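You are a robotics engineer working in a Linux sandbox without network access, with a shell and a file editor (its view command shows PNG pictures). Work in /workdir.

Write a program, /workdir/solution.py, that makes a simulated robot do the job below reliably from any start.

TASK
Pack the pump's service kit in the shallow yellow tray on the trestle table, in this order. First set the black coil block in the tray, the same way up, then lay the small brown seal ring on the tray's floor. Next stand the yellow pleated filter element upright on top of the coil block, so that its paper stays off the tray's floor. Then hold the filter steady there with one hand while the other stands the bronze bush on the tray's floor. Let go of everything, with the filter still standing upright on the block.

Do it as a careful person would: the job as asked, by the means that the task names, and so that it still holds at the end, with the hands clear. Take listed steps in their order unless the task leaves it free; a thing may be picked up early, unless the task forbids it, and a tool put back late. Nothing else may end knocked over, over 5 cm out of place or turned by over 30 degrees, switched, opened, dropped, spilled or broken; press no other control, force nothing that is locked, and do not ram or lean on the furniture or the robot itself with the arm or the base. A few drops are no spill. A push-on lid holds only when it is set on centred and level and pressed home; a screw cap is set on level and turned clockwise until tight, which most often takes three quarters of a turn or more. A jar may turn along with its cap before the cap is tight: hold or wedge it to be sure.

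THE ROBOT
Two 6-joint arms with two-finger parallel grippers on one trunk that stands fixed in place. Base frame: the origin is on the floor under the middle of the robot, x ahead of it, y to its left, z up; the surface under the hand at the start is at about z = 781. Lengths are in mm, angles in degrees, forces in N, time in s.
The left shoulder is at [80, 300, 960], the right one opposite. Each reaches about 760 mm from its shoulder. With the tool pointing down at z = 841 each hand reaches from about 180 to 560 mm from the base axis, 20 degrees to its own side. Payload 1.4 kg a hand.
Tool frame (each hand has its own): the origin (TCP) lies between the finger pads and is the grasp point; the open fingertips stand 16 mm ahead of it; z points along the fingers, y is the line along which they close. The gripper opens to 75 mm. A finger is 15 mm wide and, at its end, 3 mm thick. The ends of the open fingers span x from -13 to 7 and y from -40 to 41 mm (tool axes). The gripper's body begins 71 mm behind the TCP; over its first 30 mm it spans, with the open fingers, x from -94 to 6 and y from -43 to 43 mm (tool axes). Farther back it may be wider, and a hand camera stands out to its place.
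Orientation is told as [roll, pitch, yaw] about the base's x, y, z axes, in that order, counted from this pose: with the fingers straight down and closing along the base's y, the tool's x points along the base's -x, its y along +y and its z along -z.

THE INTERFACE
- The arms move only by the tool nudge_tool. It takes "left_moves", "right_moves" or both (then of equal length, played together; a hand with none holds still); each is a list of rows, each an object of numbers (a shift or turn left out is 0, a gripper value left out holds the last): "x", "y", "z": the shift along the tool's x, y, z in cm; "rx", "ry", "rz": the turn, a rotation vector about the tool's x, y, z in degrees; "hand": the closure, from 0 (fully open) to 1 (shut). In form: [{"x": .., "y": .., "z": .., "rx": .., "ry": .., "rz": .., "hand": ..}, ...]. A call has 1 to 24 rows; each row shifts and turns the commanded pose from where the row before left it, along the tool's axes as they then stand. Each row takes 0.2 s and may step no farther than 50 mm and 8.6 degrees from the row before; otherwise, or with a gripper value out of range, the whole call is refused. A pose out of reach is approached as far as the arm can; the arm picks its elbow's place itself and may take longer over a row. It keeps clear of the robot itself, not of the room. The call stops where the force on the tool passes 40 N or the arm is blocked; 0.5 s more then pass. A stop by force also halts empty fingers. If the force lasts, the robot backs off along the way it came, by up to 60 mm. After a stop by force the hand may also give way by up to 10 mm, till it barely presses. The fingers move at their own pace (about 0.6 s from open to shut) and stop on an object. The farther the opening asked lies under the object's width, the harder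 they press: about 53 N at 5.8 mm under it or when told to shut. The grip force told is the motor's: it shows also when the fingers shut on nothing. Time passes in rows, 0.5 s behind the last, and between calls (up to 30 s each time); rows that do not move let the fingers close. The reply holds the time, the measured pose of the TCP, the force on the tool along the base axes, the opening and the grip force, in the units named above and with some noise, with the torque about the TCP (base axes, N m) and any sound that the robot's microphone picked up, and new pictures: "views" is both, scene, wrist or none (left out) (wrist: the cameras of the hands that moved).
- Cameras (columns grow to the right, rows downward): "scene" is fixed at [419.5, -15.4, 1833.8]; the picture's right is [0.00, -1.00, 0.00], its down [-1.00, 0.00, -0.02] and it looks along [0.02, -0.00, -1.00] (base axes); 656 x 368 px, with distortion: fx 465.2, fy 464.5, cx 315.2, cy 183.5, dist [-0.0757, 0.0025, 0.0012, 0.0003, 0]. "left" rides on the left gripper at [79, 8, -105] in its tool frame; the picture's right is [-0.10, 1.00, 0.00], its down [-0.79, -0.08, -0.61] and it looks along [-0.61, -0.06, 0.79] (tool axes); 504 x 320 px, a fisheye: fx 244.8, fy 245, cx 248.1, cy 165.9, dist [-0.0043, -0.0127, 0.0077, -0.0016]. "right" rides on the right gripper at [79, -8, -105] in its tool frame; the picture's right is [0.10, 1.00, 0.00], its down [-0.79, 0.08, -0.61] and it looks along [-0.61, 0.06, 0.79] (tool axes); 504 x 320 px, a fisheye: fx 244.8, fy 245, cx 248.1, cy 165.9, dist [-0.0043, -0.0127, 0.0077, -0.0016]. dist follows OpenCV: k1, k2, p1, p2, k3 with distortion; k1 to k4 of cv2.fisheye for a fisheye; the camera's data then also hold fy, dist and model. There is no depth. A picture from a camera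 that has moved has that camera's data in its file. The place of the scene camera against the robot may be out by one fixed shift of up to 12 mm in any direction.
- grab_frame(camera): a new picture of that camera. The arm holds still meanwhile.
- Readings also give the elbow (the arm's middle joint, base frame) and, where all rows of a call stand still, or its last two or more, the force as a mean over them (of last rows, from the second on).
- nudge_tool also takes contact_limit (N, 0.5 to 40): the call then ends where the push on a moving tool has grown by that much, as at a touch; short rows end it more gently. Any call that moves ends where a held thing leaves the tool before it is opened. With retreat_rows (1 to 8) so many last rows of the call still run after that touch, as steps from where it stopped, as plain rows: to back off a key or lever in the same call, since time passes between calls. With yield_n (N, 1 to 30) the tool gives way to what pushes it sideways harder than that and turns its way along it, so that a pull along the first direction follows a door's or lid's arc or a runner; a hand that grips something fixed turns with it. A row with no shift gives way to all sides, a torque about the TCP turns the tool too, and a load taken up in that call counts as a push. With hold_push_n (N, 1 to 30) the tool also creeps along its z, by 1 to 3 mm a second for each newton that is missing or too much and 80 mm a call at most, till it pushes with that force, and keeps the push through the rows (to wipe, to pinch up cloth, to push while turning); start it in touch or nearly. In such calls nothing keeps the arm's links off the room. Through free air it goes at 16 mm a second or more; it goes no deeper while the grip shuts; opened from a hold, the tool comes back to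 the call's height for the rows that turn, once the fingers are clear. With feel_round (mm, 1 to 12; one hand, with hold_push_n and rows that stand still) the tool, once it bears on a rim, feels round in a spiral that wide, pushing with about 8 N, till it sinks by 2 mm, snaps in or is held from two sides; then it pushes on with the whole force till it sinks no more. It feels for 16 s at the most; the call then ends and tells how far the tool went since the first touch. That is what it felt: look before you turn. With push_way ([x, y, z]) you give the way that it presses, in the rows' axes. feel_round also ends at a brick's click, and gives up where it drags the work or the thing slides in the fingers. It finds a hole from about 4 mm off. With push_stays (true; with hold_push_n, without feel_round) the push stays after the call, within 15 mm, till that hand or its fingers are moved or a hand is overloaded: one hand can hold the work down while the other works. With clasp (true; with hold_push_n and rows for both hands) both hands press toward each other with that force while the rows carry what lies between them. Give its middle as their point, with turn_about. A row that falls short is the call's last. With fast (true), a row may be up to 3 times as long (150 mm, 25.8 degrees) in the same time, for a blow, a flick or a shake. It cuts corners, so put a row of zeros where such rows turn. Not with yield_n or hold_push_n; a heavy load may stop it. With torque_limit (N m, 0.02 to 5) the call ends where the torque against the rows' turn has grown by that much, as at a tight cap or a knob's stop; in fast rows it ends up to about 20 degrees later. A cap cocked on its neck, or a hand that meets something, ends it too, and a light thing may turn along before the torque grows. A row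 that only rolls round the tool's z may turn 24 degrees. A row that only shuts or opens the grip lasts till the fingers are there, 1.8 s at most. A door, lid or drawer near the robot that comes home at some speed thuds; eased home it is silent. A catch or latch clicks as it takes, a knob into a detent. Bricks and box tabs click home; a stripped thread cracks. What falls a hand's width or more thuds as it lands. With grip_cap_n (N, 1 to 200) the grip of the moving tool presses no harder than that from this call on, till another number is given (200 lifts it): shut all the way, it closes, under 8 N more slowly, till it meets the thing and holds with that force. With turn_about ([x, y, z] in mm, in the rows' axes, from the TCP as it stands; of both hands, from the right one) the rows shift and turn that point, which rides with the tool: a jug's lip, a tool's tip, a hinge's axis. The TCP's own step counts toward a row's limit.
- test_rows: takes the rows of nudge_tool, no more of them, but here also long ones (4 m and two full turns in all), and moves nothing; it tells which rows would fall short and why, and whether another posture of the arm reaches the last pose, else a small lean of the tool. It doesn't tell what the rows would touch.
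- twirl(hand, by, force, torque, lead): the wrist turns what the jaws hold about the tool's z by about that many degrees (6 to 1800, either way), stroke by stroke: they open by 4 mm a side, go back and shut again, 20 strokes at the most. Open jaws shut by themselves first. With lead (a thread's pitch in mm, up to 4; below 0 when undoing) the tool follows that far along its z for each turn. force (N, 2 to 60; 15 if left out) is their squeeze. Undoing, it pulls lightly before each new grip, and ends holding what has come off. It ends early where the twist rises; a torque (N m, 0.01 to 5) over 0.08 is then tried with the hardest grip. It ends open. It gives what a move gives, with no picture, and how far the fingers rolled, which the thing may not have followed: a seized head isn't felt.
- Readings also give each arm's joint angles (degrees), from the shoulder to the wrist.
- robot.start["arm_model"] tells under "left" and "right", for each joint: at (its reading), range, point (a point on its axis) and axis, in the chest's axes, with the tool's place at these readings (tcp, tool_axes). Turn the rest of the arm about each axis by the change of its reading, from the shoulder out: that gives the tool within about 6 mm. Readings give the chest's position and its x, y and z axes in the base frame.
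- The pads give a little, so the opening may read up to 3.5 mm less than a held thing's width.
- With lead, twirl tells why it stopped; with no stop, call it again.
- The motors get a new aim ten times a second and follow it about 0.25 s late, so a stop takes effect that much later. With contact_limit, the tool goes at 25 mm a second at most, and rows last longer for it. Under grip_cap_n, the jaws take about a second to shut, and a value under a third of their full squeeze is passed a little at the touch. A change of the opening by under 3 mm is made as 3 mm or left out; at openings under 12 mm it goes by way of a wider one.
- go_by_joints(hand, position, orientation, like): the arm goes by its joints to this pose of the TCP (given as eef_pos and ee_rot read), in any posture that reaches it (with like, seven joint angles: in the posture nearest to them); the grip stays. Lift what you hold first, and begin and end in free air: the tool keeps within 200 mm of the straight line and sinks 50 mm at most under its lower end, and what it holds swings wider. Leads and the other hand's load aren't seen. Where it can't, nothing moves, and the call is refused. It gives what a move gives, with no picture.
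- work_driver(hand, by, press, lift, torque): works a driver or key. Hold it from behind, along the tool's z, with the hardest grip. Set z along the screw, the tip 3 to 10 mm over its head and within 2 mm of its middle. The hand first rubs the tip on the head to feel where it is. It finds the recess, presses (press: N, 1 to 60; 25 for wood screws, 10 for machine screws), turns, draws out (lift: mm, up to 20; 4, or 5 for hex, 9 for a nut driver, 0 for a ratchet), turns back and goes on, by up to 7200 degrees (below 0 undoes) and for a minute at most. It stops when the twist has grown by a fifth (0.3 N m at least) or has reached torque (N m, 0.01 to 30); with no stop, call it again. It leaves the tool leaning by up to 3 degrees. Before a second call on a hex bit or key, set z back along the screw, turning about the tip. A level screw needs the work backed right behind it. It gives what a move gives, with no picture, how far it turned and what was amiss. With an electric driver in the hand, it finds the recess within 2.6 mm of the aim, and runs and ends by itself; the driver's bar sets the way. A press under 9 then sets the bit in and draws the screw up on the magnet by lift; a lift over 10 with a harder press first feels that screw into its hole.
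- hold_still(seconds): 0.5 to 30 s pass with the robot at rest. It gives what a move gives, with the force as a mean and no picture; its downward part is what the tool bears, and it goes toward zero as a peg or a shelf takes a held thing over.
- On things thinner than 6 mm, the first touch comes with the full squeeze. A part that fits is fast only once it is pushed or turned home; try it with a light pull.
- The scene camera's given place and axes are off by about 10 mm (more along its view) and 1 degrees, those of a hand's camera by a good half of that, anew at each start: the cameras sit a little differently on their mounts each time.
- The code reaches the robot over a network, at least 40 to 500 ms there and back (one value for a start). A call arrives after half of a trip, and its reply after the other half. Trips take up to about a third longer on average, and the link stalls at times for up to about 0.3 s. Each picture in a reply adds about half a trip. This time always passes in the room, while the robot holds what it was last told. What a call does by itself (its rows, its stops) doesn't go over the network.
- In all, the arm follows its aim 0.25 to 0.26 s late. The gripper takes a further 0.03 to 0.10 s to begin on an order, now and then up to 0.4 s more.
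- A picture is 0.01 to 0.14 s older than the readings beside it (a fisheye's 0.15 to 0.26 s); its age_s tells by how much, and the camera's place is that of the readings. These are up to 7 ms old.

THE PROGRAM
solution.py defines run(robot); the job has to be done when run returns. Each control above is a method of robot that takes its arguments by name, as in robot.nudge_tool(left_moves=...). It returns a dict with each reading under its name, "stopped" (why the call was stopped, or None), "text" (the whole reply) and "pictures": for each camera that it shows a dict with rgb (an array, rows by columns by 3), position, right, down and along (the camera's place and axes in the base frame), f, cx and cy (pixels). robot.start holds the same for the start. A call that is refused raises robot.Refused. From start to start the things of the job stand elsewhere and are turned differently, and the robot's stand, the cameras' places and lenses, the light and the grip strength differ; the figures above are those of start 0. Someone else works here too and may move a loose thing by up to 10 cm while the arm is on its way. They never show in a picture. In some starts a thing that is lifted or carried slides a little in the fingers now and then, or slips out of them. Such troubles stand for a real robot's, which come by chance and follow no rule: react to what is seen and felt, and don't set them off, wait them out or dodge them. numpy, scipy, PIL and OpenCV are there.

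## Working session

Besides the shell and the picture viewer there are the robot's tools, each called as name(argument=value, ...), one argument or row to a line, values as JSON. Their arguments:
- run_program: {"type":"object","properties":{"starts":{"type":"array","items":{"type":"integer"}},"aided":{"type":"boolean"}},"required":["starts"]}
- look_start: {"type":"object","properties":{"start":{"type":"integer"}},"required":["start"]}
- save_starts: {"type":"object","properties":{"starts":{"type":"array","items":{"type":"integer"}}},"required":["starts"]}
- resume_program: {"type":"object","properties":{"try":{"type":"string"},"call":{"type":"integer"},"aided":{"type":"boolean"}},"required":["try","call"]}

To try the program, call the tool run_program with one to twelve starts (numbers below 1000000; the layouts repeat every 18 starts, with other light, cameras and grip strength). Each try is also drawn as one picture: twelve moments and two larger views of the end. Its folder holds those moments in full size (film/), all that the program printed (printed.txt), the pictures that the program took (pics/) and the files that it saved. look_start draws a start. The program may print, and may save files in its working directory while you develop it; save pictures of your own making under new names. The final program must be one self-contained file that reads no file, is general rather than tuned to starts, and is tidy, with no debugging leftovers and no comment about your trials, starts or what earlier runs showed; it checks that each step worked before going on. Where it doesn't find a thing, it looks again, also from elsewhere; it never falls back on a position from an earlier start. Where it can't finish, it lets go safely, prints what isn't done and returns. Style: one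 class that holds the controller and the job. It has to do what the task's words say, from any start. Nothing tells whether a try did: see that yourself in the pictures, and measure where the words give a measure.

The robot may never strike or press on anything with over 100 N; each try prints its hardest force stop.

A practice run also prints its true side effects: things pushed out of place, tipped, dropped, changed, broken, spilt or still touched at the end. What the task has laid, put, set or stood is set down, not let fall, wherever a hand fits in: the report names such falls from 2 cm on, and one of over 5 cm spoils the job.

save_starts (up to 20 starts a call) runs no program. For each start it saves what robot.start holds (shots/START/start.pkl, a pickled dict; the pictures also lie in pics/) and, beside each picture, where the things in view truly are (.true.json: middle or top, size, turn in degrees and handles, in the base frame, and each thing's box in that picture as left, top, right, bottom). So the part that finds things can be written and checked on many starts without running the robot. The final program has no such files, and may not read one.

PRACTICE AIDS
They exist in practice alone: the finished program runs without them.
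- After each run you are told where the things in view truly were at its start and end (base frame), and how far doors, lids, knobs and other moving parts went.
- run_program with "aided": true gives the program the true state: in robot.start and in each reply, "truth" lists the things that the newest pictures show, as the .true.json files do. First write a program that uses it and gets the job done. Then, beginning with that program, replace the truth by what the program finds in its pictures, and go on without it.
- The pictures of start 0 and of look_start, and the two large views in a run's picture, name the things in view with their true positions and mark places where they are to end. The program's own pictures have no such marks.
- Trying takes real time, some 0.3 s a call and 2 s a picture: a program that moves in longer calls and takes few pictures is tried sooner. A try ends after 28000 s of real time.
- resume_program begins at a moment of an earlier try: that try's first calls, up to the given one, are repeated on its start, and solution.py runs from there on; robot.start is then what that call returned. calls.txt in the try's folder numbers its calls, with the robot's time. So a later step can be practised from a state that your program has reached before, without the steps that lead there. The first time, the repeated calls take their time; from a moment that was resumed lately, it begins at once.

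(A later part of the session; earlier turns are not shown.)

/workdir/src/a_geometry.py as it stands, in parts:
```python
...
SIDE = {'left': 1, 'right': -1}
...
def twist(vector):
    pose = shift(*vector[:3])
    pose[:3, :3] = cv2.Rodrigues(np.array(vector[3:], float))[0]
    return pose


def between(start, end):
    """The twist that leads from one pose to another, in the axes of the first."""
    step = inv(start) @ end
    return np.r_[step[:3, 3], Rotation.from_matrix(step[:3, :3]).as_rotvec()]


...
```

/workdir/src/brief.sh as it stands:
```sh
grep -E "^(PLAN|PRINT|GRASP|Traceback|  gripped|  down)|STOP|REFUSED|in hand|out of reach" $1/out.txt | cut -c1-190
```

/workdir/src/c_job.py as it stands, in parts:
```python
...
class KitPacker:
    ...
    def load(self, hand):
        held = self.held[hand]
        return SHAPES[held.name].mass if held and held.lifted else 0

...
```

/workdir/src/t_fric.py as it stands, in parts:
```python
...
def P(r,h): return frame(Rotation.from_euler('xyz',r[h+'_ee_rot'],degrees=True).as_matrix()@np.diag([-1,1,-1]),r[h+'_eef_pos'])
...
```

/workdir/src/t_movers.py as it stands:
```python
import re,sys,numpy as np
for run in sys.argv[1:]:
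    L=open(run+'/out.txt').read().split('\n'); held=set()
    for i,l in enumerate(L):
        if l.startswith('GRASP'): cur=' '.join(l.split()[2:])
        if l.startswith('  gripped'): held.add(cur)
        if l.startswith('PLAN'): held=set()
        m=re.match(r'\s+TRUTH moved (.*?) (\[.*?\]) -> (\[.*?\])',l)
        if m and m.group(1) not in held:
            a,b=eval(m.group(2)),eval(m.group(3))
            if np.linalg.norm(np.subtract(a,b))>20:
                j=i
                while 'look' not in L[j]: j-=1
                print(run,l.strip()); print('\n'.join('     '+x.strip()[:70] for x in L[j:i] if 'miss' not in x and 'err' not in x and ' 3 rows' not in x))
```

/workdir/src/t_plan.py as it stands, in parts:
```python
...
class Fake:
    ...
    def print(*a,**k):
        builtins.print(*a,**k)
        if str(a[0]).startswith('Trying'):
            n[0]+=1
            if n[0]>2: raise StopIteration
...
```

run_program(
  starts=[38,39,40,43,47,49,51,53,54,56,60,62],
  aided=true,
)

```text
start 38: the program ran to its end; ended at 518 s after 208 calls; force stops 0; side effects: none; picture: runs/008_start38/film.png
truly, at the start (base frame, mm): coil block middle [368.0, 21.0, 813.0], turned -95.0 degrees; kit tray middle [417.0, -252.0, 803.0], turned 0.0 degrees; small shaft seal middle [488.0, 124.0, 786.0], turned -17.0 degrees; filter element middle [537.0, 24.0, 841.0], turned 170.0 degrees; large bronze bush middle [669.0, 107.0, 798.0], turned -128.0 degrees; gear pump middle [492.0, -479.0, 837.0], turned -80.0 degrees; yellow rag middle [553.0, -667.0, 792.0], its own corners [[471.0, -615.0, 784.0], [470.0, -627.0, 789.0], [457.0, -637.0, 791.0], [475.0, -613.0, 801.0]], 28% lying open
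truly, at the end (base frame, mm): coil block middle [479.0, -288.0, 817.0], turned 180.0 degrees; kit tray middle [417.0, -252.0, 803.0], turned 0.0 degrees; small shaft seal middle [417.0, -212.0, 790.0], turned -40.0 degrees; filter element middle [488.0, -288.0, 910.0], turned 137.0 degrees; large bronze bush middle [322.0, -239.0, 802.0], turned 145.0 degrees; gear pump middle [492.0, -479.0, 837.0], turned -80.0 degrees; yellow rag middle [553.0, -667.0, 792.0], its own corners [[471.0, -615.0, 784.0], [470.0, -627.0, 789.0], [457.0, -637.0, 791.0], [475.0, -613.0, 801.0]], 28% lying open; hardener pail middle [500.0, 760.0, 924.0], turned -60.0 degrees; pail lid middle [500.0, 760.0, 1075.0], turned -60.0 degrees
The kit is packed.

start 39: the program ran to its end; ended at 558 s after 206 calls; force stops 0; side effects: none; picture: runs/008_start39/film.png
truly, at the start (base frame, mm): coil block middle [424.0, 92.0, 813.0], turned -47.0 degrees; kit tray middle [504.0, -148.0, 803.0], turned 179.0 degrees; small shaft seal middle [615.0, 296.0, 786.0], turned 94.0 degrees; filter element middle [577.0, 87.0, 841.0], turned 165.0 degrees; large bronze bush middle [762.0, 222.0, 798.0], turned 13.0 degrees; gear pump middle [542.0, -379.0, 837.0], turned -80.0 degrees; yellow rag middle [603.0, -567.0, 792.0], its own corners [[521.0, -515.0, 784.0], [520.0, -527.0, 789.0], [507.0, -537.0, 791.0], [525.0, -513.0, 801.0]], 28% lying open
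truly, at the end (base frame, mm): coil block middle [445.0, -110.0, 817.0], turned 1.0 degrees; kit tray middle [504.0, -148.0, 803.0], turned 179.0 degrees; small shaft seal middle [506.0, -191.0, 790.0], turned -29.0 degrees; filter element middle [443.0, -112.0, 910.0], turned 143.0 degrees; large bronze bush middle [595.0, -135.0, 802.0], turned -36.0 degrees; gear pump middle [542.0, -379.0, 837.0], turned -80.0 degrees; yellow rag middle [603.0, -567.0, 792.0], its own corners [[521.0, -515.0, 784.0], [520.0, -527.0, 789.0], [507.0, -537.0, 791.0], [525.0, -513.0, 801.0]], 28% lying open
The kit is packed.

start 40: the program ran to its end; ended at 436 s after 173 calls; force stops 0; side effects: none; picture: runs/008_start40/film.png
truly, at the start (base frame, mm): coil block middle [415.0, 100.0, 813.0], turned -153.0 degrees; kit tray middle [470.0, -112.0, 803.0], turned 9.0 degrees; small shaft seal middle [446.0, 238.0, 786.0], turned -56.0 degrees; filter element middle [648.0, 89.0, 841.0], turned -64.0 degrees; large bronze bush middle [685.0, 241.0, 798.0], turned -58.0 degrees; gear pump middle [492.0, -379.0, 837.0], turned -80.0 degrees; yellow rag middle [553.0, -567.0, 792.0], its own corners [[471.0, -515.0, 784.0], [470.0, -527.0, 789.0], [457.0, -537.0, 791.0], [475.0, -513.0, 801.0]], 28% lying open
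truly, at the end (base frame, mm): coil block middle [418.0, -159.0, 817.0], turned -171.0 degrees; kit tray middle [470.0, -112.0, 803.0], turned 9.0 degrees; small shaft seal middle [403.0, -81.0, 790.0], turned -124.0 degrees; filter element middle [417.0, -158.0, 910.0], turned -96.0 degrees; large bronze bush middle [530.0, -89.0, 802.0], turned -122.0 degrees; gear pump middle [492.0, -379.0, 837.0], turned -80.0 degrees; yellow rag middle [553.0, -567.0, 792.0], its own corners [[471.0, -515.0, 784.0], [470.0, -527.0, 789.0], [457.0, -537.0, 791.0], [475.0, -513.0, 801.0]], 28% lying open
The kit is packed.

start 43: the program ran to its end; ended at 568 s after 207 calls; force stops 0; side effects: none; picture: runs/008_start43/film.png
truly, at the start (base frame, mm): coil block middle [367.0, 82.0, 813.0], turned 15.0 degrees; kit tray middle [500.0, -160.0, 803.0], turned 0.0 degrees; small shaft seal middle [489.0, 228.0, 786.0], turned 10.0 degrees; filter element middle [495.0, 0.0, 841.0], turned -34.0 degrees; large bronze bush middle [677.0, 49.0, 798.0], turned 14.0 degrees; gear pump middle [492.0, -429.0, 837.0], turned -80.0 degrees; yellow rag middle [553.0, -617.0, 792.0], its own corners [[471.0, -565.0, 784.0], [470.0, -577.0, 789.0], [457.0, -587.0, 791.0], [475.0, -563.0, 801.0]], 28% lying open
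truly, at the end (base frame, mm): coil block middle [560.0, -197.0, 817.0], turned 0.0 degrees; kit tray middle [500.0, -160.0, 803.0], turned 0.0 degrees; small shaft seal middle [497.0, -122.0, 790.0], turned 13.0 degrees; filter element middle [566.0, -196.0, 910.0], turned -64.0 degrees; large bronze bush middle [412.0, -147.0, 802.0], turned -61.0 degrees; gear pump middle [492.0, -429.0, 837.0], turned -80.0 degrees; yellow rag middle [553.0, -617.0, 792.0], its own corners [[471.0, -565.0, 784.0], [470.0, -577.0, 789.0], [457.0, -587.0, 791.0], [475.0, -563.0, 801.0]], 28% lying open; hardener pail middle [500.0, 810.0, 924.0], turned -60.0 degrees
Trying again: the filter element has moved.
The kit is packed.

start 47: the program ran to its end; ended at 629 s after 264 calls; force stops 0; side effects: none; picture: runs/008_start47/film.png
truly, at the start (base frame, mm): coil block middle [456.0, 97.0, 813.0], turned 77.0 degrees; kit tray middle [573.0, -113.0, 803.0], turned 179.0 degrees; small shaft seal middle [355.0, 216.0, 786.0], turned -146.0 degrees; filter element middle [634.0, 150.0, 841.0], turned 136.0 degrees; large bronze bush middle [589.0, 250.0, 798.0], turned 162.0 degrees; gear pump middle [492.0, -379.0, 837.0], turned -80.0 degrees; yellow rag middle [553.0, -567.0, 792.0], its own corners [[471.0, -515.0, 784.0], [470.0, -527.0, 789.0], [457.0, -537.0, 791.0], [475.0, -513.0, 801.0]], 28% lying open
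truly, at the end (base frame, mm): coil block middle [515.0, -148.0, 817.0], turned -1.0 degrees; kit tray middle [573.0, -113.0, 803.0], turned 179.0 degrees; small shaft seal middle [513.0, -71.0, 790.0], turned -118.0 degrees; filter element middle [516.0, -147.0, 910.0], turned 106.0 degrees; large bronze bush middle [573.0, -72.0, 802.0], turned 116.0 degrees; gear pump middle [492.0, -379.0, 837.0], turned -80.0 degrees; yellow rag middle [553.0, -567.0, 792.0], its own corners [[471.0, -515.0, 784.0], [470.0, -527.0, 789.0], [457.0, -537.0, 791.0], [475.0, -513.0, 801.0]], 28% lying open
Trying again: the coil block has moved.
Trying again: stopped in row 11 (right hand): the arm was blocked; the commanded pose is now the measured one.
Trying again: stopped in row 4 (right hand): the arm was blocked; the commanded pose is now the measured one.
The kit is packed.

start 49: the program ran to its end; ended at 646 s after 223 calls; force stops 0; side effects: none; picture: runs/008_start49/film.png
truly, at the start (base frame, mm): coil block middle [437.0, 28.0, 813.0], turned 175.0 degrees; kit tray middle [506.0, -149.0, 803.0], turned 6.0 degrees; small shaft seal middle [534.0, 289.0, 786.0], turned 174.0 degrees; filter element middle [687.0, 47.0, 841.0], turned 51.0 degrees; large bronze bush middle [544.0, 172.0, 798.0], turned 41.0 degrees; gear pump middle [542.0, -379.0, 837.0], turned -80.0 degrees; yellow rag middle [603.0, -567.0, 792.0], its own corners [[521.0, -515.0, 784.0], [520.0, -527.0, 789.0], [507.0, -537.0, 791.0], [525.0, -513.0, 801.0]], 28% lying open
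truly, at the end (base frame, mm): coil block middle [569.0, -181.0, 817.0], turned -174.0 degrees; kit tray middle [506.0, -149.0, 803.0], turned 6.0 degrees; small shaft seal middle [501.0, -111.0, 790.0], turned -163.0 degrees; filter element middle [566.0, -180.0, 910.0], turned 14.0 degrees; large bronze bush middle [413.0, -141.0, 802.0], turned 33.0 degrees; gear pump middle [542.0, -379.0, 837.0], turned -80.0 degrees; yellow rag middle [603.0, -567.0, 792.0], its own corners [[521.0, -515.0, 784.0], [520.0, -527.0, 789.0], [507.0, -537.0, 791.0], [525.0, -513.0, 801.0]], 28% lying open
Trying again: the seal ring has moved.
The kit is packed.

start 51: the program ran to its end; ended at 601 s after 219 calls; force stops 0; side effects: none; picture: runs/008_start51/film.png
truly, at the start (base frame, mm): coil block middle [459.0, 23.0, 813.0], turned 26.0 degrees; kit tray middle [436.0, -215.0, 803.0], turned -176.0 degrees; small shaft seal middle [488.0, 138.0, 786.0], turned -178.0 degrees; filter element middle [649.0, -2.0, 841.0], turned 86.0 degrees; large bronze bush middle [586.0, 90.0, 798.0], turned -158.0 degrees; gear pump middle [492.0, -479.0, 837.0], turned -80.0 degrees; yellow rag middle [553.0, -667.0, 792.0], its own corners [[471.0, -615.0, 784.0], [470.0, -627.0, 789.0], [457.0, -637.0, 791.0], [475.0, -613.0, 801.0]], 28% lying open
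truly, at the end (base frame, mm): coil block middle [498.0, -247.0, 817.0], turned 4.0 degrees; kit tray middle [436.0, -215.0, 803.0], turned -176.0 degrees; small shaft seal middle [452.0, -175.0, 790.0], turned -139.0 degrees; filter element middle [504.0, -248.0, 910.0], turned 56.0 degrees; large bronze bush middle [348.0, -180.0, 802.0], turned 135.0 degrees; gear pump middle [492.0, -479.0, 837.0], turned -80.0 degrees; yellow rag middle [553.0, -667.0, 792.0], its own corners [[471.0, -615.0, 784.0], [470.0, -627.0, 789.0], [457.0, -637.0, 791.0], [475.0, -613.0, 801.0]], 28% lying open; hardener pail middle [500.0, 760.0, 924.0], turned -60.0 degrees; pail lid middle [500.0, 760.0, 1075.0], turned -60.0 degrees
Trying again: the coil block is not where it was.
The kit is packed.

start 53: the program ran to its end; ended at 438 s after 179 calls; force stops 0; side effects: none; picture: runs/008_start53/film.png
truly, at the start (base frame, mm): coil block middle [439.0, -16.0, 813.0], turned -58.0 degrees; kit tray middle [510.0, -220.0, 803.0], turned 178.0 degrees; small shaft seal middle [383.0, 179.0, 786.0], turned -16.0 degrees; filter element middle [559.0, 66.0, 841.0], turned -129.0 degrees; large bronze bush middle [692.0, 142.0, 798.0], turned -63.0 degrees; gear pump middle [492.0, -429.0, 837.0], turned -80.0 degrees; yellow rag middle [553.0, -617.0, 792.0], its own corners [[471.0, -565.0, 784.0], [470.0, -577.0, 789.0], [457.0, -587.0, 791.0], [475.0, -563.0, 801.0]], 28% lying open
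truly, at the end (base frame, mm): coil block middle [571.0, -260.0, 817.0], turned 178.0 degrees; kit tray middle [510.0, -220.0, 803.0], turned 178.0 degrees; small shaft seal middle [541.0, -166.0, 790.0], turned 6.0 degrees; filter element middle [575.0, -259.0, 910.0], turned -160.0 degrees; large bronze bush middle [453.0, -204.0, 802.0], turned -70.0 degrees; gear pump middle [492.0, -429.0, 837.0], turned -80.0 degrees; yellow rag middle [553.0, -617.0, 792.0], its own corners [[471.0, -565.0, 784.0], [470.0, -577.0, 789.0], [457.0, -587.0, 791.0], [475.0, -563.0, 801.0]], 28% lying open; hardener pail middle [500.0, 810.0, 924.0], turned -60.0 degrees
Trying again: the seal ring has moved.
The kit is packed.

start 54: the program ran to its end; ended at 528 s after 226 calls; force stops 0; side effects: none; picture: runs/008_start54/film.png
truly, at the start (base frame, mm): coil block middle [465.0, -8.0, 813.0], turned 72.0 degrees; kit tray middle [608.0, -253.0, 803.0], turned 2.0 degrees; small shaft seal middle [479.0, 237.0, 786.0], turned -46.0 degrees; filter element middle [634.0, -5.0, 841.0], turned -74.0 degrees; large bronze bush middle [617.0, 118.0, 798.0], turned -155.0 degrees; gear pump middle [492.0, -479.0, 837.0], turned -80.0 degrees; yellow rag middle [553.0, -667.0, 792.0], its own corners [[471.0, -615.0, 784.0], [470.0, -627.0, 789.0], [457.0, -637.0, 791.0], [475.0, -613.0, 801.0]], 28% lying open
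truly, at the end (base frame, mm): coil block middle [610.0, -292.0, 817.0], turned 2.0 degrees; kit tray middle [608.0, -253.0, 803.0], turned 2.0 degrees; small shaft seal middle [504.0, -297.0, 790.0], turned -105.0 degrees; filter element middle [612.0, -292.0, 910.0], turned -104.0 degrees; large bronze bush middle [507.0, -210.0, 802.0], turned 176.0 degrees; gear pump middle [492.0, -479.0, 837.0], turned -80.0 degrees; yellow rag middle [553.0, -667.0, 792.0], its own corners [[471.0, -615.0, 784.0], [470.0, -627.0, 789.0], [457.0, -637.0, 791.0], [475.0, -613.0, 801.0]], 28% lying open; hardener pail middle [500.0, 760.0, 924.0], turned -60.0 degrees; pail lid middle [500.0, 760.0, 1075.0], turned -60.0 degrees
Trying again: the coil block has left the fingers.
The kit is packed.

start 56: the program ran to its end; ended at 541 s after 221 calls; force stops 0; side effects: none; picture: runs/008_start56/film.png
truly, at the start (base frame, mm): coil block middle [368.0, 21.0, 813.0], turned -95.0 degrees; kit tray middle [417.0, -252.0, 803.0], turned 0.0 degrees; small shaft seal middle [488.0, 124.0, 786.0], turned -17.0 degrees; filter element middle [537.0, 24.0, 841.0], turned 170.0 degrees; large bronze bush middle [669.0, 107.0, 798.0], turned -128.0 degrees; gear pump middle [492.0, -479.0, 837.0], turned -80.0 degrees; yellow rag middle [553.0, -667.0, 792.0], its own corners [[471.0, -615.0, 784.0], [470.0, -627.0, 789.0], [457.0, -637.0, 791.0], [475.0, -613.0, 801.0]], 28% lying open
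truly, at the end (base frame, mm): coil block middle [476.0, -290.0, 817.0], turned 180.0 degrees; kit tray middle [417.0, -252.0, 803.0], turned 0.0 degrees; small shaft seal middle [413.0, -214.0, 790.0], turned -11.0 degrees; filter element middle [480.0, -288.0, 910.0], turned 138.0 degrees; large bronze bush middle [323.0, -236.0, 802.0], turned 141.0 degrees; gear pump middle [492.0, -479.0, 837.0], turned -80.0 degrees; yellow rag middle [553.0, -667.0, 792.0], its own corners [[471.0, -615.0, 784.0], [470.0, -627.0, 789.0], [457.0, -637.0, 791.0], [475.0, -613.0, 801.0]], 28% lying open; hardener pail middle [500.0, 760.0, 924.0], turned -60.0 degrees; pail lid middle [500.0, 760.0, 1075.0], turned -60.0 degrees
Trying again: the seal ring has moved.
The kit is packed.

start 60: the program ran to its end; ended at 471 s after 192 calls; force stops 0; side effects: none; picture: runs/008_start60/film.png
truly, at the start (base frame, mm): coil block middle [454.0, 3.0, 813.0], turned -177.0 degrees; kit tray middle [449.0, -171.0, 803.0], turned -171.0 degrees; small shaft seal middle [422.0, 249.0, 786.0], turned -11.0 degrees; filter element middle [723.0, 29.0, 841.0], turned -84.0 degrees; large bronze bush middle [565.0, 130.0, 798.0], turned 9.0 degrees; gear pump middle [492.0, -429.0, 837.0], turned -80.0 degrees; yellow rag middle [553.0, -617.0, 792.0], its own corners [[471.0, -565.0, 784.0], [470.0, -577.0, 789.0], [457.0, -587.0, 791.0], [475.0, -563.0, 801.0]], 28% lying open
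truly, at the end (base frame, mm): coil block middle [397.0, -218.0, 817.0], turned -171.0 degrees; kit tray middle [449.0, -171.0, 803.0], turned -171.0 degrees; small shaft seal middle [383.0, -142.0, 790.0], turned -67.0 degrees; filter element middle [399.0, -220.0, 910.0], turned -148.0 degrees; large bronze bush middle [508.0, -151.0, 802.0], turned -48.0 degrees; gear pump middle [492.0, -429.0, 837.0], turned -80.0 degrees; yellow rag middle [553.0, -617.0, 792.0], its own corners [[471.0, -565.0, 784.0], [470.0, -577.0, 789.0], [457.0, -587.0, 791.0], [475.0, -563.0, 801.0]], 28% lying open
Trying again: the seal ring has moved.
The kit is packed.

start 62: the program ran to its end; ended at 529 s after 212 calls; force stops 0; side effects: none; picture: runs/008_start62/film.png
truly, at the start (base frame, mm): coil block middle [456.0, 29.0, 813.0], turned -100.0 degrees; kit tray middle [493.0, -198.0, 803.0], turned -5.0 degrees; small shaft seal middle [438.0, 205.0, 786.0], turned 178.0 degrees; filter element middle [753.0, -90.0, 841.0], turned -102.0 degrees; large bronze bush middle [717.0, 191.0, 798.0], turned 100.0 degrees; gear pump middle [542.0, -479.0, 837.0], turned -80.0 degrees; yellow rag middle [603.0, -667.0, 792.0], its own corners [[521.0, -615.0, 784.0], [520.0, -627.0, 789.0], [507.0, -637.0, 791.0], [525.0, -613.0, 801.0]], 28% lying open
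truly, at the end (base frame, mm): coil block middle [549.0, -241.0, 817.0], turned 174.0 degrees; kit tray middle [493.0, -198.0, 803.0], turned -5.0 degrees; small shaft seal middle [497.0, -147.0, 790.0], turned -159.0 degrees; filter element middle [552.0, -242.0, 910.0], turned -113.0 degrees; large bronze bush middle [443.0, -181.0, 802.0], turned 102.0 degrees; gear pump middle [542.0, -479.0, 837.0], turned -80.0 degrees; yellow rag middle [603.0, -667.0, 792.0], its own corners [[521.0, -615.0, 784.0], [520.0, -627.0, 789.0], [507.0, -637.0, 791.0], [525.0, -613.0, 801.0]], 28% lying open; hardener pail middle [550.0, 760.0, 924.0], turned -60.0 degrees; pail lid middle [550.0, 760.0, 1075.0], turned -60.0 degrees
The kit is packed.
```

```bash
cd /workdir/runs; bash ../src/brief.sh 008_start47 | grep -v "in hand"; n=$(grep -n STOP 008_start47/out.txt | head -1 | cut -d: -f1); sed -n "$((n-22)),$((n+40))p" 008_start47/out.txt | cut -c1-200
```

```text
PLAN coil block () right  (38.5s)
GRASP right coil block
PRINT Trying again: the coil block has moved.
PLAN coil block () right  (0.1s)
GRASP right coil block
  gripped at [512.4  48.7 818.8  29.8  38. ] TCP in part [ 0.6 -0.  37.8]
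    #47 t146 r 11 rows [399.8  97.2 830.8] F [ 2.4  1.9 -8.3] op 60.0 53.1  STOP stopped in row 11 (right hand): the arm was blocked; the commanded pose is now the measured one stops so far:
PRINT Trying again: stopped in row 11 (right hand): the arm was blocked; the commanded pose is now the measured one.
    #57 t162 r 4 rows [401.2  97.3 830.6] F [-1.1 -1.1 -4.9] op 60.0 52.9  STOP stopped in row 4 (right hand): the arm was blocked; the commanded pose is now the measured one stops so far: 2
    #66 t178 r 4 rows [400.5  96.6 830.7] F [ 1.   0.6 -6.2] op 60.0 53.3  STOP stopped in row 4 (right hand): the arm was blocked; the commanded pose is now the measured one stops so far: 3
PRINT Trying again: stopped in row 4 (right hand): the arm was blocked; the commanded pose is now the measured one.
  down at [514.6  48.9 819.3  29.9  38. ] part [398.2  87.1 781.5] in tray [ 173.6 -198.9    0.5]
PLAN coil block () right  (0.1s)
GRASP right coil block
  gripped at [513.4  48.7 817.3  30.2  19.6] TCP in part [ 0.2 -0.  36.2]
  down at [473.9  18.4 821.8 -19.9  20. ] part [ 509.8 -150.9  785.3] in tray [57.9 36.7  4.4]
PLAN seal ring () left relay (9.0s)
GRASP left seal ring
  gripped at [298.7 -16.7 799.3   0.2   9.8] TCP in part [-4.2  0.  18.5]
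  down at [424.6 -27.7 798.5  -0.2   9.4] part [439.5 100.7 780.1] in tray [ 132.3 -214.2   -1. ]
PLAN seal ring () right  (1.0s)
GRASP right seal ring
  gripped at [552.2  46.7 800.7   0.   20.3] TCP in part [ 0.8  0.  19.6]
  down at [502.3  26.8 805.4  60.2  20.1] part [508.2 -74.6 785.7] in tray [ 60.7 -40.    4.7]
PLAN filter element () left  (0.2s)
GRASP left filter element
  gripped at [592.  -14.9 862.2  -0.2  55. ] TCP in part [ 1.5 -0.  80.2]
  down at [639.4 -45.1 934.7  -0.   57.9] part [ 512.8 -153.6  855.6] in tray [54.7 38.8 74.4]
PLAN bush () left  (12.8s)
GRASP right filter element
  gripped at [473.9  18.2 928.6  29.5  49.8] TCP in part [-1.1  0.  77.8]
GRASP left bush
  gripped at [525.4  -5.7 804.    0.2  44.1] TCP in part [-2.5 -0.  23.3]
  down at [628.9 -36.4 807.8 -15.2  47.8] part [570.1 -78.2 788.2] in tray [ -1.1 -37.9   7.3]
PRINT The kit is packed.
    #35 t123 r 24 rows [392.3  51.4 976.3] F [-7.1 -6.  -2.2] op 75.0 0.1  
    #36 t124 r 2 rows [392.1  51.7 976.1] F [-3.7 -3.2 -1.4] op 75.0 0.1  
         miss [-1.6 -0.2 -8.2] [-0.6  1.   0.5]
    #37 look right want []: filt 0.81, seal 0.71, bush 0.63, coil 0.61  (1.2s)
    #38 t128 r 8 rows [391.   52.3 881.4] F [ 0.2 -0.1  2.1] op 75.0 0.1  
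         miss [-2.4 -1.1 -4.3] [-0.5  0.3  0.2]
    #39 look right want ['coil']: filt 0.77, tray 0.71, coil 0.59, seal 0.56, bush 0.39  (2.3s)
        coil block [398.7  83.7 781. ]  err[-5.3 -2.3  0.5] yaw-0.4
    #40 t132 r 6 rows [393.7  72.9 855. ] F [-4.2 -4.3  0.8] op 75.0 0.1  
         miss [-3.1 -1.6 -3.8] [-0.6  0.3 -0.1]
    #41 t133 r 4 rows [398.2  75.  860.5] F [ 1.1  0.5 -0.9] op 75.0 0.1  
         miss [1.4 0.6 1.4] [ 0.3 -0.   0.1]
    #42 look right want ['coil']: filt 0.66, tray 0.62, coil 0.59, bush 0.42  (2.0s)
        coil block [398.6  83.7 781. ]  err[-5.4 -2.3  0.5] yaw-0.4
    #43 t137 r 7 rows [397.4  96.  826.3] F [-4.  -4.9  1.3] op 75.0 0.0  
         miss [-2.6 -1.  -5.5] [-0.1  0.5 -0.1]
    #44 t139 r 4 rows [399.5  97.5 830.9] F [ 1.7  1.6 -1.8] op 75.0 0.2  
         miss [-0.6  0.6 -1. ] [-0.1  0.1  0.2]
    #45 look right want ['coil']: filt 0.67, coil 0.63, bush 0.56  (1.8s)
        coil block [398.8  84.1 781. ]  err[-5.2 -1.9  0.5] yaw-0.4
    #46 t142 r 4 rows [400.1  97.3 831. ] F [-0.7 -0.5 -0.5] op 60.0 53.3 {'grip_cap_n': 200} 
  gripped at [512.4  48.7 818.8  29.8  38. ] TCP in part [ 0.6 -0.  37.8]
    #47 t146 r 11 rows [399.8  97.2 830.8] F [ 2.4  1.9 -8.3] op 60.0 53.1  STOP stopped in row 11 (right hand): the arm was blocked; the commanded pose is now the measured one stops so far: 1
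PRINT Trying again: stopped in row 11 (right hand): the arm was blocked; the commanded pose is now the measured one.
SET DOWN right
      TRUTH moved coil block [403.0, 86.0, 814.0] -> [389.0, 66.0, 830.0] tilt 5
    #48 t148 r 6 rows [388.   79.1 849.6] F [  0.5  -0.4 -15.7] op 60.0 52.8   stops so far: 1
         miss [-11.9 -17.8  -9.3] [-0.9  4.9  1.3]
      TRUTH moved coil block [389.0, 66.0, 830.0] -> [407.0, 90.0, 848.0] tilt 2
    #49 t149 r 5 rows [406.6 100.9 869.1] F [ -3.1  -2.3 -11.6] op 60.0 52.9   stops so far: 1
         miss [3.5 1.6 7.7] [ 1.  -0.7 -0.6]
    #50 t151 r 4 rows [402.9  99.2 863.8] F [ -4.1  -3.5 -10.1] op 60.0 53.0   stops so far: 1
         miss [-0.2 -0.1  2.8] [-0.  -0.2  0.1]
    #51 look scene want []: tray 0.93, filt 0.78, seal 0.70, bush 0.66  (1.2s)
      in hand: change [-0.2  0.1 -0. ] [0.1 0.1 0. ] err[-4.4 -4.1 -2.6] yaw-0.5 TILT 1 tilt 0.2
    #52 look right want []: filt 0.69, bush 0.53  (1.4s)
      TRUTH moved coil block [403.0, 88.0, 844.0] -> [404.0, 87.0, 825.0] tilt 0
    #53 t155 r 5 rows [403.5  98.  844.8] F [-0.4  0.3 -8.1] op 60.0 53.2   stops so far: 1
         miss [0.5 0.9 1.7] [-0.1 -0.1  0. ]
      in hand: change [0. 0. 0.] [-0. -0.  0.] err[-4.8 -2.   0.3] yaw-0.3 tilt 0.2
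    #54 look right want []: filt 0.71, bush 0.53  (1.0s)
      TRUTH moved coil block [404.0, 87.0, 825.0] -> [404.0, 86.0, 814.0] tilt 0
    #55 t159 r 8 rows [403.1  97.7 833.4] F [-1.7 -1.4 -8.5] op 60.0 52.4   stops so far: 1
         miss [-0.3  0.4  0.6] [-0.2  0.   0. ]
    #56 t160 r 4 rows [403.3  97.8 833.3] F [ 0.8  1.  -7.2] op 60.0 52.9   stops so far: 1
    #57 t162 r 4 rows [401.2  97.3 830.6] F [-1.1 -1.1 -4.9] op 60.0 52.9  STOP stopped in row 4 (right hand): the arm was blocked; the commanded pose is now the measured one stops so far: 2
SET DOWN right
      TRUTH moved coil block [404.0, 86.0, 814.0] -> [390.0, 67.0, 828.0] tilt 5
    #58 t164 r 6 rows [389.5  79.3 847.3] F [  2.9   1.8 -16. ] op 60.0 53.4   stops so far: 2
         miss [-11.8 -17.9  -8.7] [-1.1  4.8  1.5]
      TRUTH moved coil block [390.0, 67.0, 828.0] -> [408.0, 88.0, 844.0] tilt 1
    #59 t166 r 6 rows [407.2  99.5 864.7] F [ -6.6  -5.3 -12.2] op 60.0 53.0   stops so far: 2
         miss [4.7 1.2 5.6] [ 1.1 -0.4 -0.6]
    #60 t167 r 4 rows [404.4  99.8 863.8] F [ 1.4  1.5 -9.7] op 60.0 53.4   stops so far: 2
         miss [1.9 1.5 4.8] [ 0.2 -0.5 -0.3]
    #61 look scene want []: tray 0.93, filt 0.78, seal 0.70, bush 0.66  (1.5s)
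      in hand: change [ 0.1 -0.1 -0. ] [-0.  -0.1  0. ] err[-4.2 -2.3  0.3] yaw-0.3 TILT 1 tilt 0.7
    #62 look right want []: filt 0.73, bush 0.47  (1.5s)
      TRUTH moved coil block [405.0, 88.0, 843.0] -> [404.0, 88.0, 825.0] tilt 0
    #63 t172 r 5 rows [403.4  99.2 845.4] F [ 0.3 -0.1 -8.4] op 60.0 53.2   stops so far: 2
         miss [-0.3  1.   1.4] [-0.2 -0.1  0.3]
      in hand: change [ 0. -0.  0.] [ 0. -0. -0.] err[-5.5 -2.9 -0. ] yaw-0.6 tilt 0.4
    #64 look right want []: filt 0.71, bush 0.45  (1.4s)
```

View /workdir/runs/008_start47/film.png

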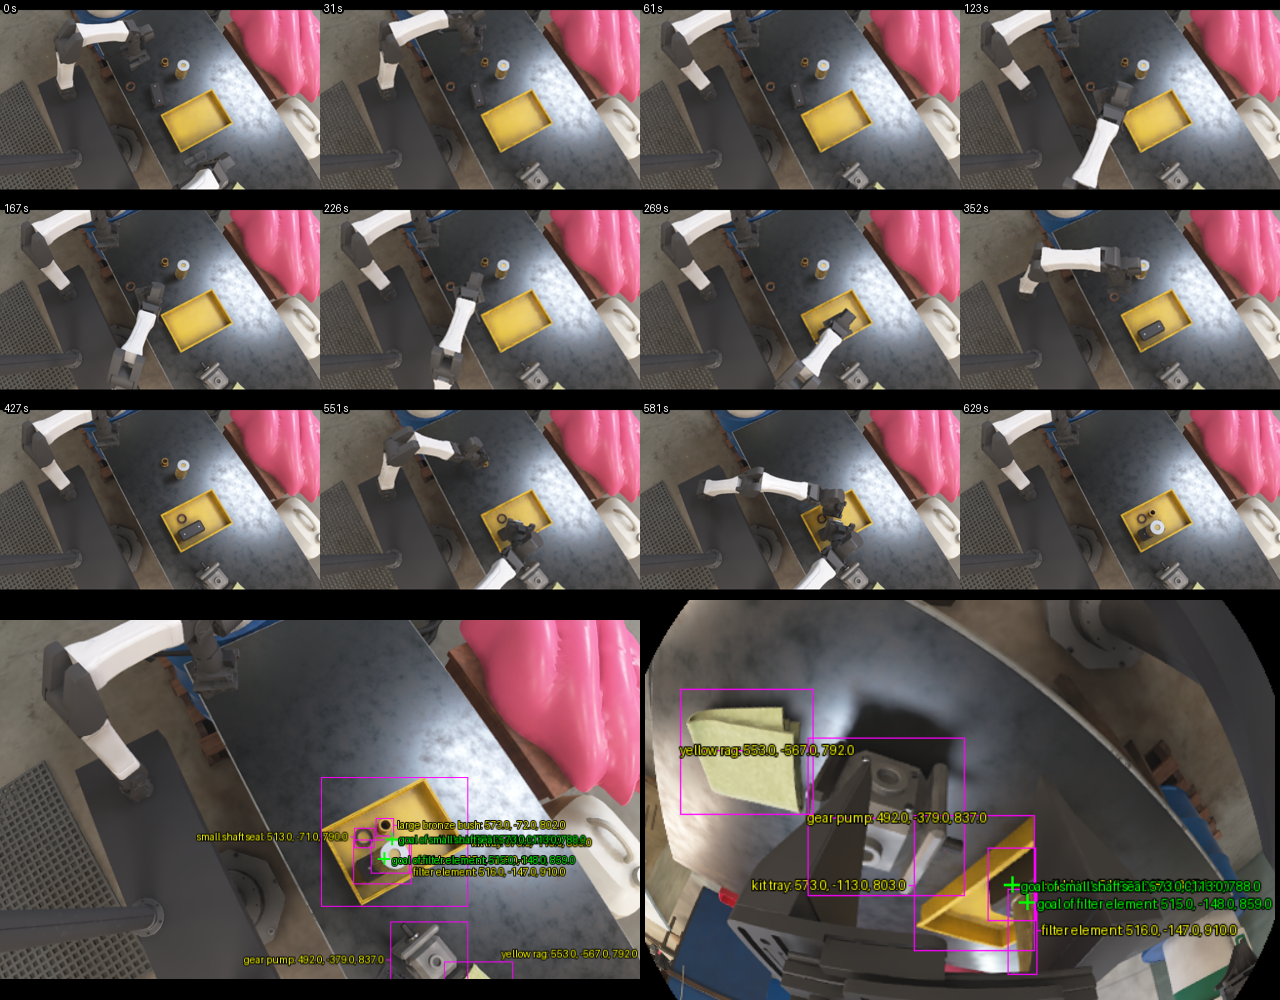

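```bash
cd /workdir/src; cat > t_block.py <<'E'
import re
exec(open('t_fric.py').read().split("if __name__")[0])
import pickle
for run in sys.argv[1:]:
    log=pickle.load(open('../runs/'+run+'/log.pkl','rb')); cmd={h:P(log[0][2],h) for h in SIDE}; row_=[]; grip=False
    for n,(name,kw,r) in enumerate(log):
        if name!='nudge_tool' or isinstance(r,str): continue
        h='left' if 'left_moves' in kw else 'right'
        for row in kw[h+'_moves']:
            v=np.array([row.get(k,0) for k in('x','y','z','rx','ry','rz')],float); cmd[h]=cmd[h]@twist(np.r_[v[:3]*10,np.radians(v[3:])])
        d=between(P(r,h),cmd[h])
        if kw.get('grip_cap_n')==200: grip=True; z0=r[h+'_eef_pos'][2]; row_.append('|')
        elif 'hand' in kw[h+'_moves'][0]: grip=False
        elif grip and r[h+'_eef_pos'][2]-z0<12: row_.append('%d/%.0f(%d,F%d)%s'%(norm(d[:3]),np.degrees(norm(d[3:])),r[h+'_eef_pos'][2]-z0,r[h+'_force'][2],'STOP%d'%len(kw[h+'_moves']) if r['stopped'] else ''))
        if r['stopped']: cmd[h]=P(r,h)
    print(run[-2:],' '.join(row_))
E
python t_block.py $(cd ../runs; ls -d 007* 008*)
```

```text
18 | 51/7(2,F-10) 53/9(11,F-10) 43/8(2,F-5) 4/1(1,F0)
19 | 61/10(2,F-8) 84/14(10,F-9) 98/15(10,F-11) 105/16(9,F-12) 110/16(9,F-13) 114/17(11,F-14) 75/14(4,F-5) 7/1(1,F1)
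21 | 67/12(3,F-10) 65/12(11,F-6) 5/1(8,F0)
23 | 69/11(3,F-11) 61/11(8,F-4) 5/1(6,F0)
24 | 50/7(1,F-10) 31/7(1,F-1) 10/2(1,F0)
26 | 50/7(1,F-7) 44/7(11,F-10) 35/7(5,F-4) 4/0(3,F0)
27 | 71/11(1,F-9)
28 | 76/12(2,F-10) 53/11(9,F-3) 7/1(7,F1)
29 | 80/12(3,F-11) 95/14(6,F-12) 70/12(4,F-5) 4/1(0,F0)
30 | 70/11(2,F-11) 3/1(10,F0)
32 | 49/7(3,F-9) 43/8(6,F-6) 38/8(5,F0) 5/1(3,F0)
34 | 46/7(1,F-11) 36/7(9,F-8) 41/8(9,F-12) 41/8(10,F-12) 30/7(1,F-3) 12/2(1,F1)
38 | 47/7(1,F-10) 40/7(2,F-8) 39/7(2,F-7) 37/7(2,F-5) 7/1(1,F0)
39 | 69/12(2,F-10) 63/11(11,F-7) 61/11(11,F-7) 59/11(11,F-5) 3/1(8,F0)
40 | 70/10(2,F-10) 53/10(2,F-8) 52/10(1,F-6) 50/10(1,F-4) 7/1(0,F1)
43 | 53/8(2,F-10) 46/8(4,F-6) 44/8(4,F-5) 3/0(1,F1)
47 | 81/13(0,F0)STOP11 67/12(2,F-7) 65/12(2,F-7) 66/12(0,F0)STOP4 69/12(3,F-9) 72/13(0,F0)STOP4 70/12(9,F-9) 67/12(2,F-9) 65/12(2,F-8) 62/12(2,F-6) 7/1(0,F0) | 51/8(3,F-9) 42/7(6,F-9) 52/8(7,F-11) 57/9(7,F-13) 61/9(10,F-12) 35/6(3,F-6) 33/6(3,F-4) 31/6(2,F-3) 10/2(0,F3)
49 | 52/8(2,F-11) 50/9(8,F-9) 45/8(3,F-6) 44/8(3,F-4) 8/1(1,F2)
51 | 46/6(3,F-8) 27/4(7,F-7) 25/4(7,F-7) 22/4(6,F-4) 8/2(4,F1)
53 | 46/6(2,F-12) 54/9(10,F-10) 45/8(3,F-6) 43/8(3,F-6) 41/8(2,F-4) 9/1(1,F1)
54 | 63/10(2,F-10) | 61/10(1,F-7) 70/12(9,F-9) 61/11(7,F-5) 6/1(4,F1)
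56 | 44/7(1,F-10) 42/7(10,F-9) 40/7(2,F-9) 39/7(2,F-7) 37/7(2,F-4) 5/1(1,F0)
60 | 52/8(1,F-10) 36/7(2,F-8) 34/7(2,F-5) 33/7(2,F-3) 10/2(1,F0)
62 | 55/9(3,F-12) 51/9(5,F-9) 69/11(7,F-14) 69/10(11,F-13) 47/8(3,F-8) 44/8(3,F-8) 42/8(3,F-6) 2/0(1,F0)
```

```bash
cd /workdir/runs; python ../src/t_movers.py 008* | grep -E "TRUTH|GRASP" | cut -c1-120; for s in 38 51; do awk '/GRASP (left|right) filter/{c++} c==1' 008_start$s/out.txt | sed -n '/SET DOWN/,/PLAN/p' | cut -c1-150 | grep -v "look scene" | tail -n +4| head -40; done
```

```text
008_start43 TRUTH moved filter element [495.0, 0.0, 841.0] -> [593.0, -1.0, 841.0] tilt 0
008_start47 TRUTH moved coil block [456.0, 97.0, 813.0] -> [404.0, 86.0, 813.0] tilt 0
008_start49 TRUTH moved seal ring [534.0, 289.0, 786.0] -> [509.0, 349.0, 786.0] tilt 0
008_start51 TRUTH moved coil block [459.0, 23.0, 813.0] -> [482.0, -37.0, 813.0] tilt 0
008_start53 TRUTH moved seal ring [383.0, 179.0, 786.0] -> [390.0, 97.0, 786.0] tilt 0
008_start56 TRUTH moved seal ring [488.0, 124.0, 786.0] -> [556.0, 166.0, 786.0] tilt 0
008_start60 TRUTH moved seal ring [422.0, 249.0, 786.0] -> [445.0, 161.0, 786.0] tilt 0
         miss [-0.7 -1.9 -2.3] [-0.1  0.2  0.2]
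      TRUTH moved filter element [535.0, 22.0, 931.0] -> [482.0, -286.0, 926.0] tilt 1
    #138 t354 r 18 rows [ 488.3 -286.9  946.4] F [6.  0.5 0.3] op 57.8 16.2  
         miss [0.9 1.5 0.5] [0.4 0.1 0.2]
      in hand: change [ 2.1 -0.1 -7.6] [-0.  -1.7  0. ] err[ 1.3 -2.1  2.3] TILT 1 tilt 1.5
    #140 look right want []: tray 0.85, bush 0.51  (1.4s)
    #141 t360 r 4 rows [ 485.5 -290.9  949.2] F [-5.3  0.5 -3.4] op 57.8 16.6  
         miss [-1.4 -2.3 -4.2] [0.1 0.3 0.2]
      TRUTH moved filter element [478.0, -290.0, 929.0] -> [479.0, -290.0, 916.0] tilt 1
    #142 t361 r 4 rows [ 486.3 -289.8  936.9] F [ 0.1 -0.1  1.3] op 57.8 16.4  
         miss [-0.6 -1.2 -1.5] [0.  0.4 0.2]
      in hand: change [-1.5 -0.1 -0.7] [-0.2  1.3 -0. ] err[ 1.1 -0.7  2.3] TILT 1 tilt 1.7
    #143 look right want []: tray 0.85, bush 0.51  (1.1s)
    #144 t365 r 4 rows [ 487.2 -289.7  938. ] F [ 3.4 -0.2 -1.1] op 57.8 16.2  
         miss [ 0.5 -1.2 -1. ] [-0.  -0.3 -0.1]
      TRUTH moved filter element [481.0, -290.0, 918.0] -> [482.0, -290.0, 910.0] tilt 0
    #145 t367 r 9 rows [ 489.3 -289.   930.1] F [ 1.6 -0.5  2.4] op 57.8 17.0  
         miss [ 2.5 -0.5  1.1] [ 0.1 -0.6 -0.2]
    #146 t369 r 4 rows [ 491.3 -288.7  929.7] F [ 3.  -0.4  3.4] op 57.8 16.1  
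    #147 t370 r 4 rows [ 492.8 -288.6  929.5] F [ 1.7 -0.5  3.1] op 57.8 16.3  
    #148 t371 r 3 rows [ 492.9 -290.7  929.7] F [0.5 0.4 0.5] op 57.8 16.5  
  down at [432.9   1.1 937.7   0.5  39.2] part [ 489.9 -291.9  851.3] in tray [-71.2  38.1  70.1]
LET GO right
    #149 t373 r 3 rows [ 492.9 -290.7  929.7] F [-0.3  0.3  0.5] op 74.6 0.0  
    #150 t375 r 9 rows [ 447.8 -291.9  982.2] F [ 2.9  0.8 -0.3] op 74.6 0.1  
         miss [-0.9 -0.2 -1.4] [ 0.  -0.3  0. ]
    #151 look right want ['filt']: tray 0.86, filt 0.73, bush 0.49  (2.1s)
        filter element [ 488.7 -290.6  850. ]  err[ 2.7 -1.6  0.3]
    #152 t379 r 4 rows [ 446.7 -294.7 1001.7] F [-0.6  0.4 -2.9] op 74.6 0.0  
         miss [-1.1 -2.8 -0.5] [ 0.4 -0.   0.2]
    #153 t383 r 13 rows [ 326.3 -404.6 1009.3] F [ 4.7 -0.7  1.8] op 74.6 0.1  
         miss [-1.1 -1.4  0.6] [-0.4 -0.3  0.3]
    #154 t384 r 5 rows [ 325.8 -404.7  974.9] F [ 2.4 -1.2  0.7] op 74.6 0.1  
         miss [-1.6 -1.4  1.4] [ 0.2 -0.  -0. ]
        tray [ 419.3 -253.1  781.1]  err[ 2.3 -1.1  1. ] yaw-0.3
        filter element [ 488.5 -290.5  850. ]  err[ 2.5 -1.5  0.3]
        coil block [ 481.4 -289.4  785.2]  err[ 2.4 -1.4  0.7] yaw-0.2
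        seal ring [ 419.1 -212.6  784.7]  err[ 2.1 -0.6 -0.3]
        bush [671.2 107.1 780.5]  err[ 2.2  0.1 -0.2]
PLAN bush () left  (9.3s)
         miss [-0.5 -0.5 -4.2] [0.  0.1 0.1]
      TRUTH moved filter element [647.0, -3.0, 927.0] -> [494.0, -243.0, 930.0] tilt 1
    #151 t417 r 17 rows [ 493.  -242.5  968. ] F [ 5.3  1.1 -0.4] op 58.5 16.7  
         miss [-0.5  2.3  1.7] [-0.2  0.2  0.2]
      in hand: change [-4.1  0.5 -4.1] [0.1 0.6 0. ] err[-6.7 -7.5  2.6] TILT 1 tilt 0.9
    #153 look right want []: tray 0.83, bush 0.50  (1.2s)
      TRUTH moved filter element [494.0, -243.0, 930.0] -> [497.0, -248.0, 932.0] tilt 1
    #154 t423 r 4 rows [ 495.6 -247.5  970.4] F [-0.4  0.1 -3.6] op 58.5 16.7  
         miss [-1.2 -1.3 -1.1] [0.6 0.2 0.3]
      TRUTH moved filter element [497.0, -248.0, 932.0] -> [498.0, -249.0, 918.0] tilt 1
    #155 t425 r 6 rows [ 496.6 -248.4  955.5] F [-0.3  0.2  1.4] op 58.5 16.5  
         miss [-0.1 -2.  -1.1] [0.2 0.  0.2]
    #156 t427 r 4 rows [ 496.5 -246.4  954.6] F [-2.7 -0.7 -1.8] op 58.5 16.6  
         miss [-0.2 -0.1 -2. ] [0.  0.1 0. ]
      in hand: change [0.1 0.2 0.2] [ 0.2 -0.8  0. ] err[-7.7 -4.   1.2] TILT 1 tilt 0.8
    #157 look right want []: tray 0.78, bush 0.51  (1.5s)
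      TRUTH moved filter element [498.0, -249.0, 917.0] -> [500.0, -249.0, 910.0] tilt 1
    #158 t431 r 8 rows [ 497.9 -247.   947.4] F [-4.1 -0.7  0.1] op 58.5 16.1  
         miss [ 0.5 -1.3  1.5] [ 0.2 -0.6 -0.1]
    #159 t432 r 3 rows [ 499.7 -246.7  947.5] F [-1.9 -1.1  2.2] op 58.5 16.7  
    #160 t434 r 3 rows [ 501.4 -246.4  947.8] F [-0.3 -0.7  2.8] op 58.5 16.7  
    #161 t435 r 3 rows [ 501.4 -247.8  948.2] F [ 1.3 -0.2  1.1] op 58.5 16.5  
  down at [439.6   5.9 933.3  -0.1  51.2] part [ 498.  -254.8  852.2] in tray [ 65.8 -38.8  70.9]
LET GO right
    #162 t437 r 3 rows [ 501.2 -247.5  948.1] F [ 0.3 -0.2 -0.1] op 75.1 0.0  
    #163 t440 r 9 rows [ 448.9 -253.   993.9] F [4.8 0.  1.4] op 75.1 0.0  
         miss [ 1.9 -0.8  2.6] [ 0.4 -0.8  0.2]
    #164 look right want ['filt']: tray 0.85, filt 0.71, bush 0.49  (2.4s)
        filter element [ 497.8 -253.4  850.2]  err[-7.2 -5.4  0.5]
    #165 t444 r 5 rows [ 446.5 -254.7 1031.5] F [-0.6  0.8 -3.1] op 75.1 0.1  
         miss [-2.6 -1.9 -2.3] [0.4 0.2 0.3]
    #166 t448 r 15 rows [ 338.1 -407.1 1020.9] F [-3.1  1.9 -2.4] op 75.1 0.1  
         miss [-0.8  0.7  0.2] [-0.3  0.1  0.6]
    #167 t450 r 5 rows [ 337.5 -408.4  980.3] F [ 4.8 -1.8  2.1] op 75.1 0.1  
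         miss [-1.3 -0.3  3. ] [ 0.2 -0.3  0.1]
        tray [ 429.7 -220.4  781.3]  err[-6.3 -5.4  1.2] yaw-0.2
        filter element [ 497.7 -253.5  850.2]  err[-7.3 -5.5  0.5]
        coil block [ 491.2 -252.9  784.7]  err[-6.8 -5.9  0.2] yaw-0.1
        seal ring [ 446.  -180.5  784.6]  err[-6.  -5.5 -0.4]
        bush [583.1  83.7 780.6]  err[-2.9 -6.3 -0.2]
```

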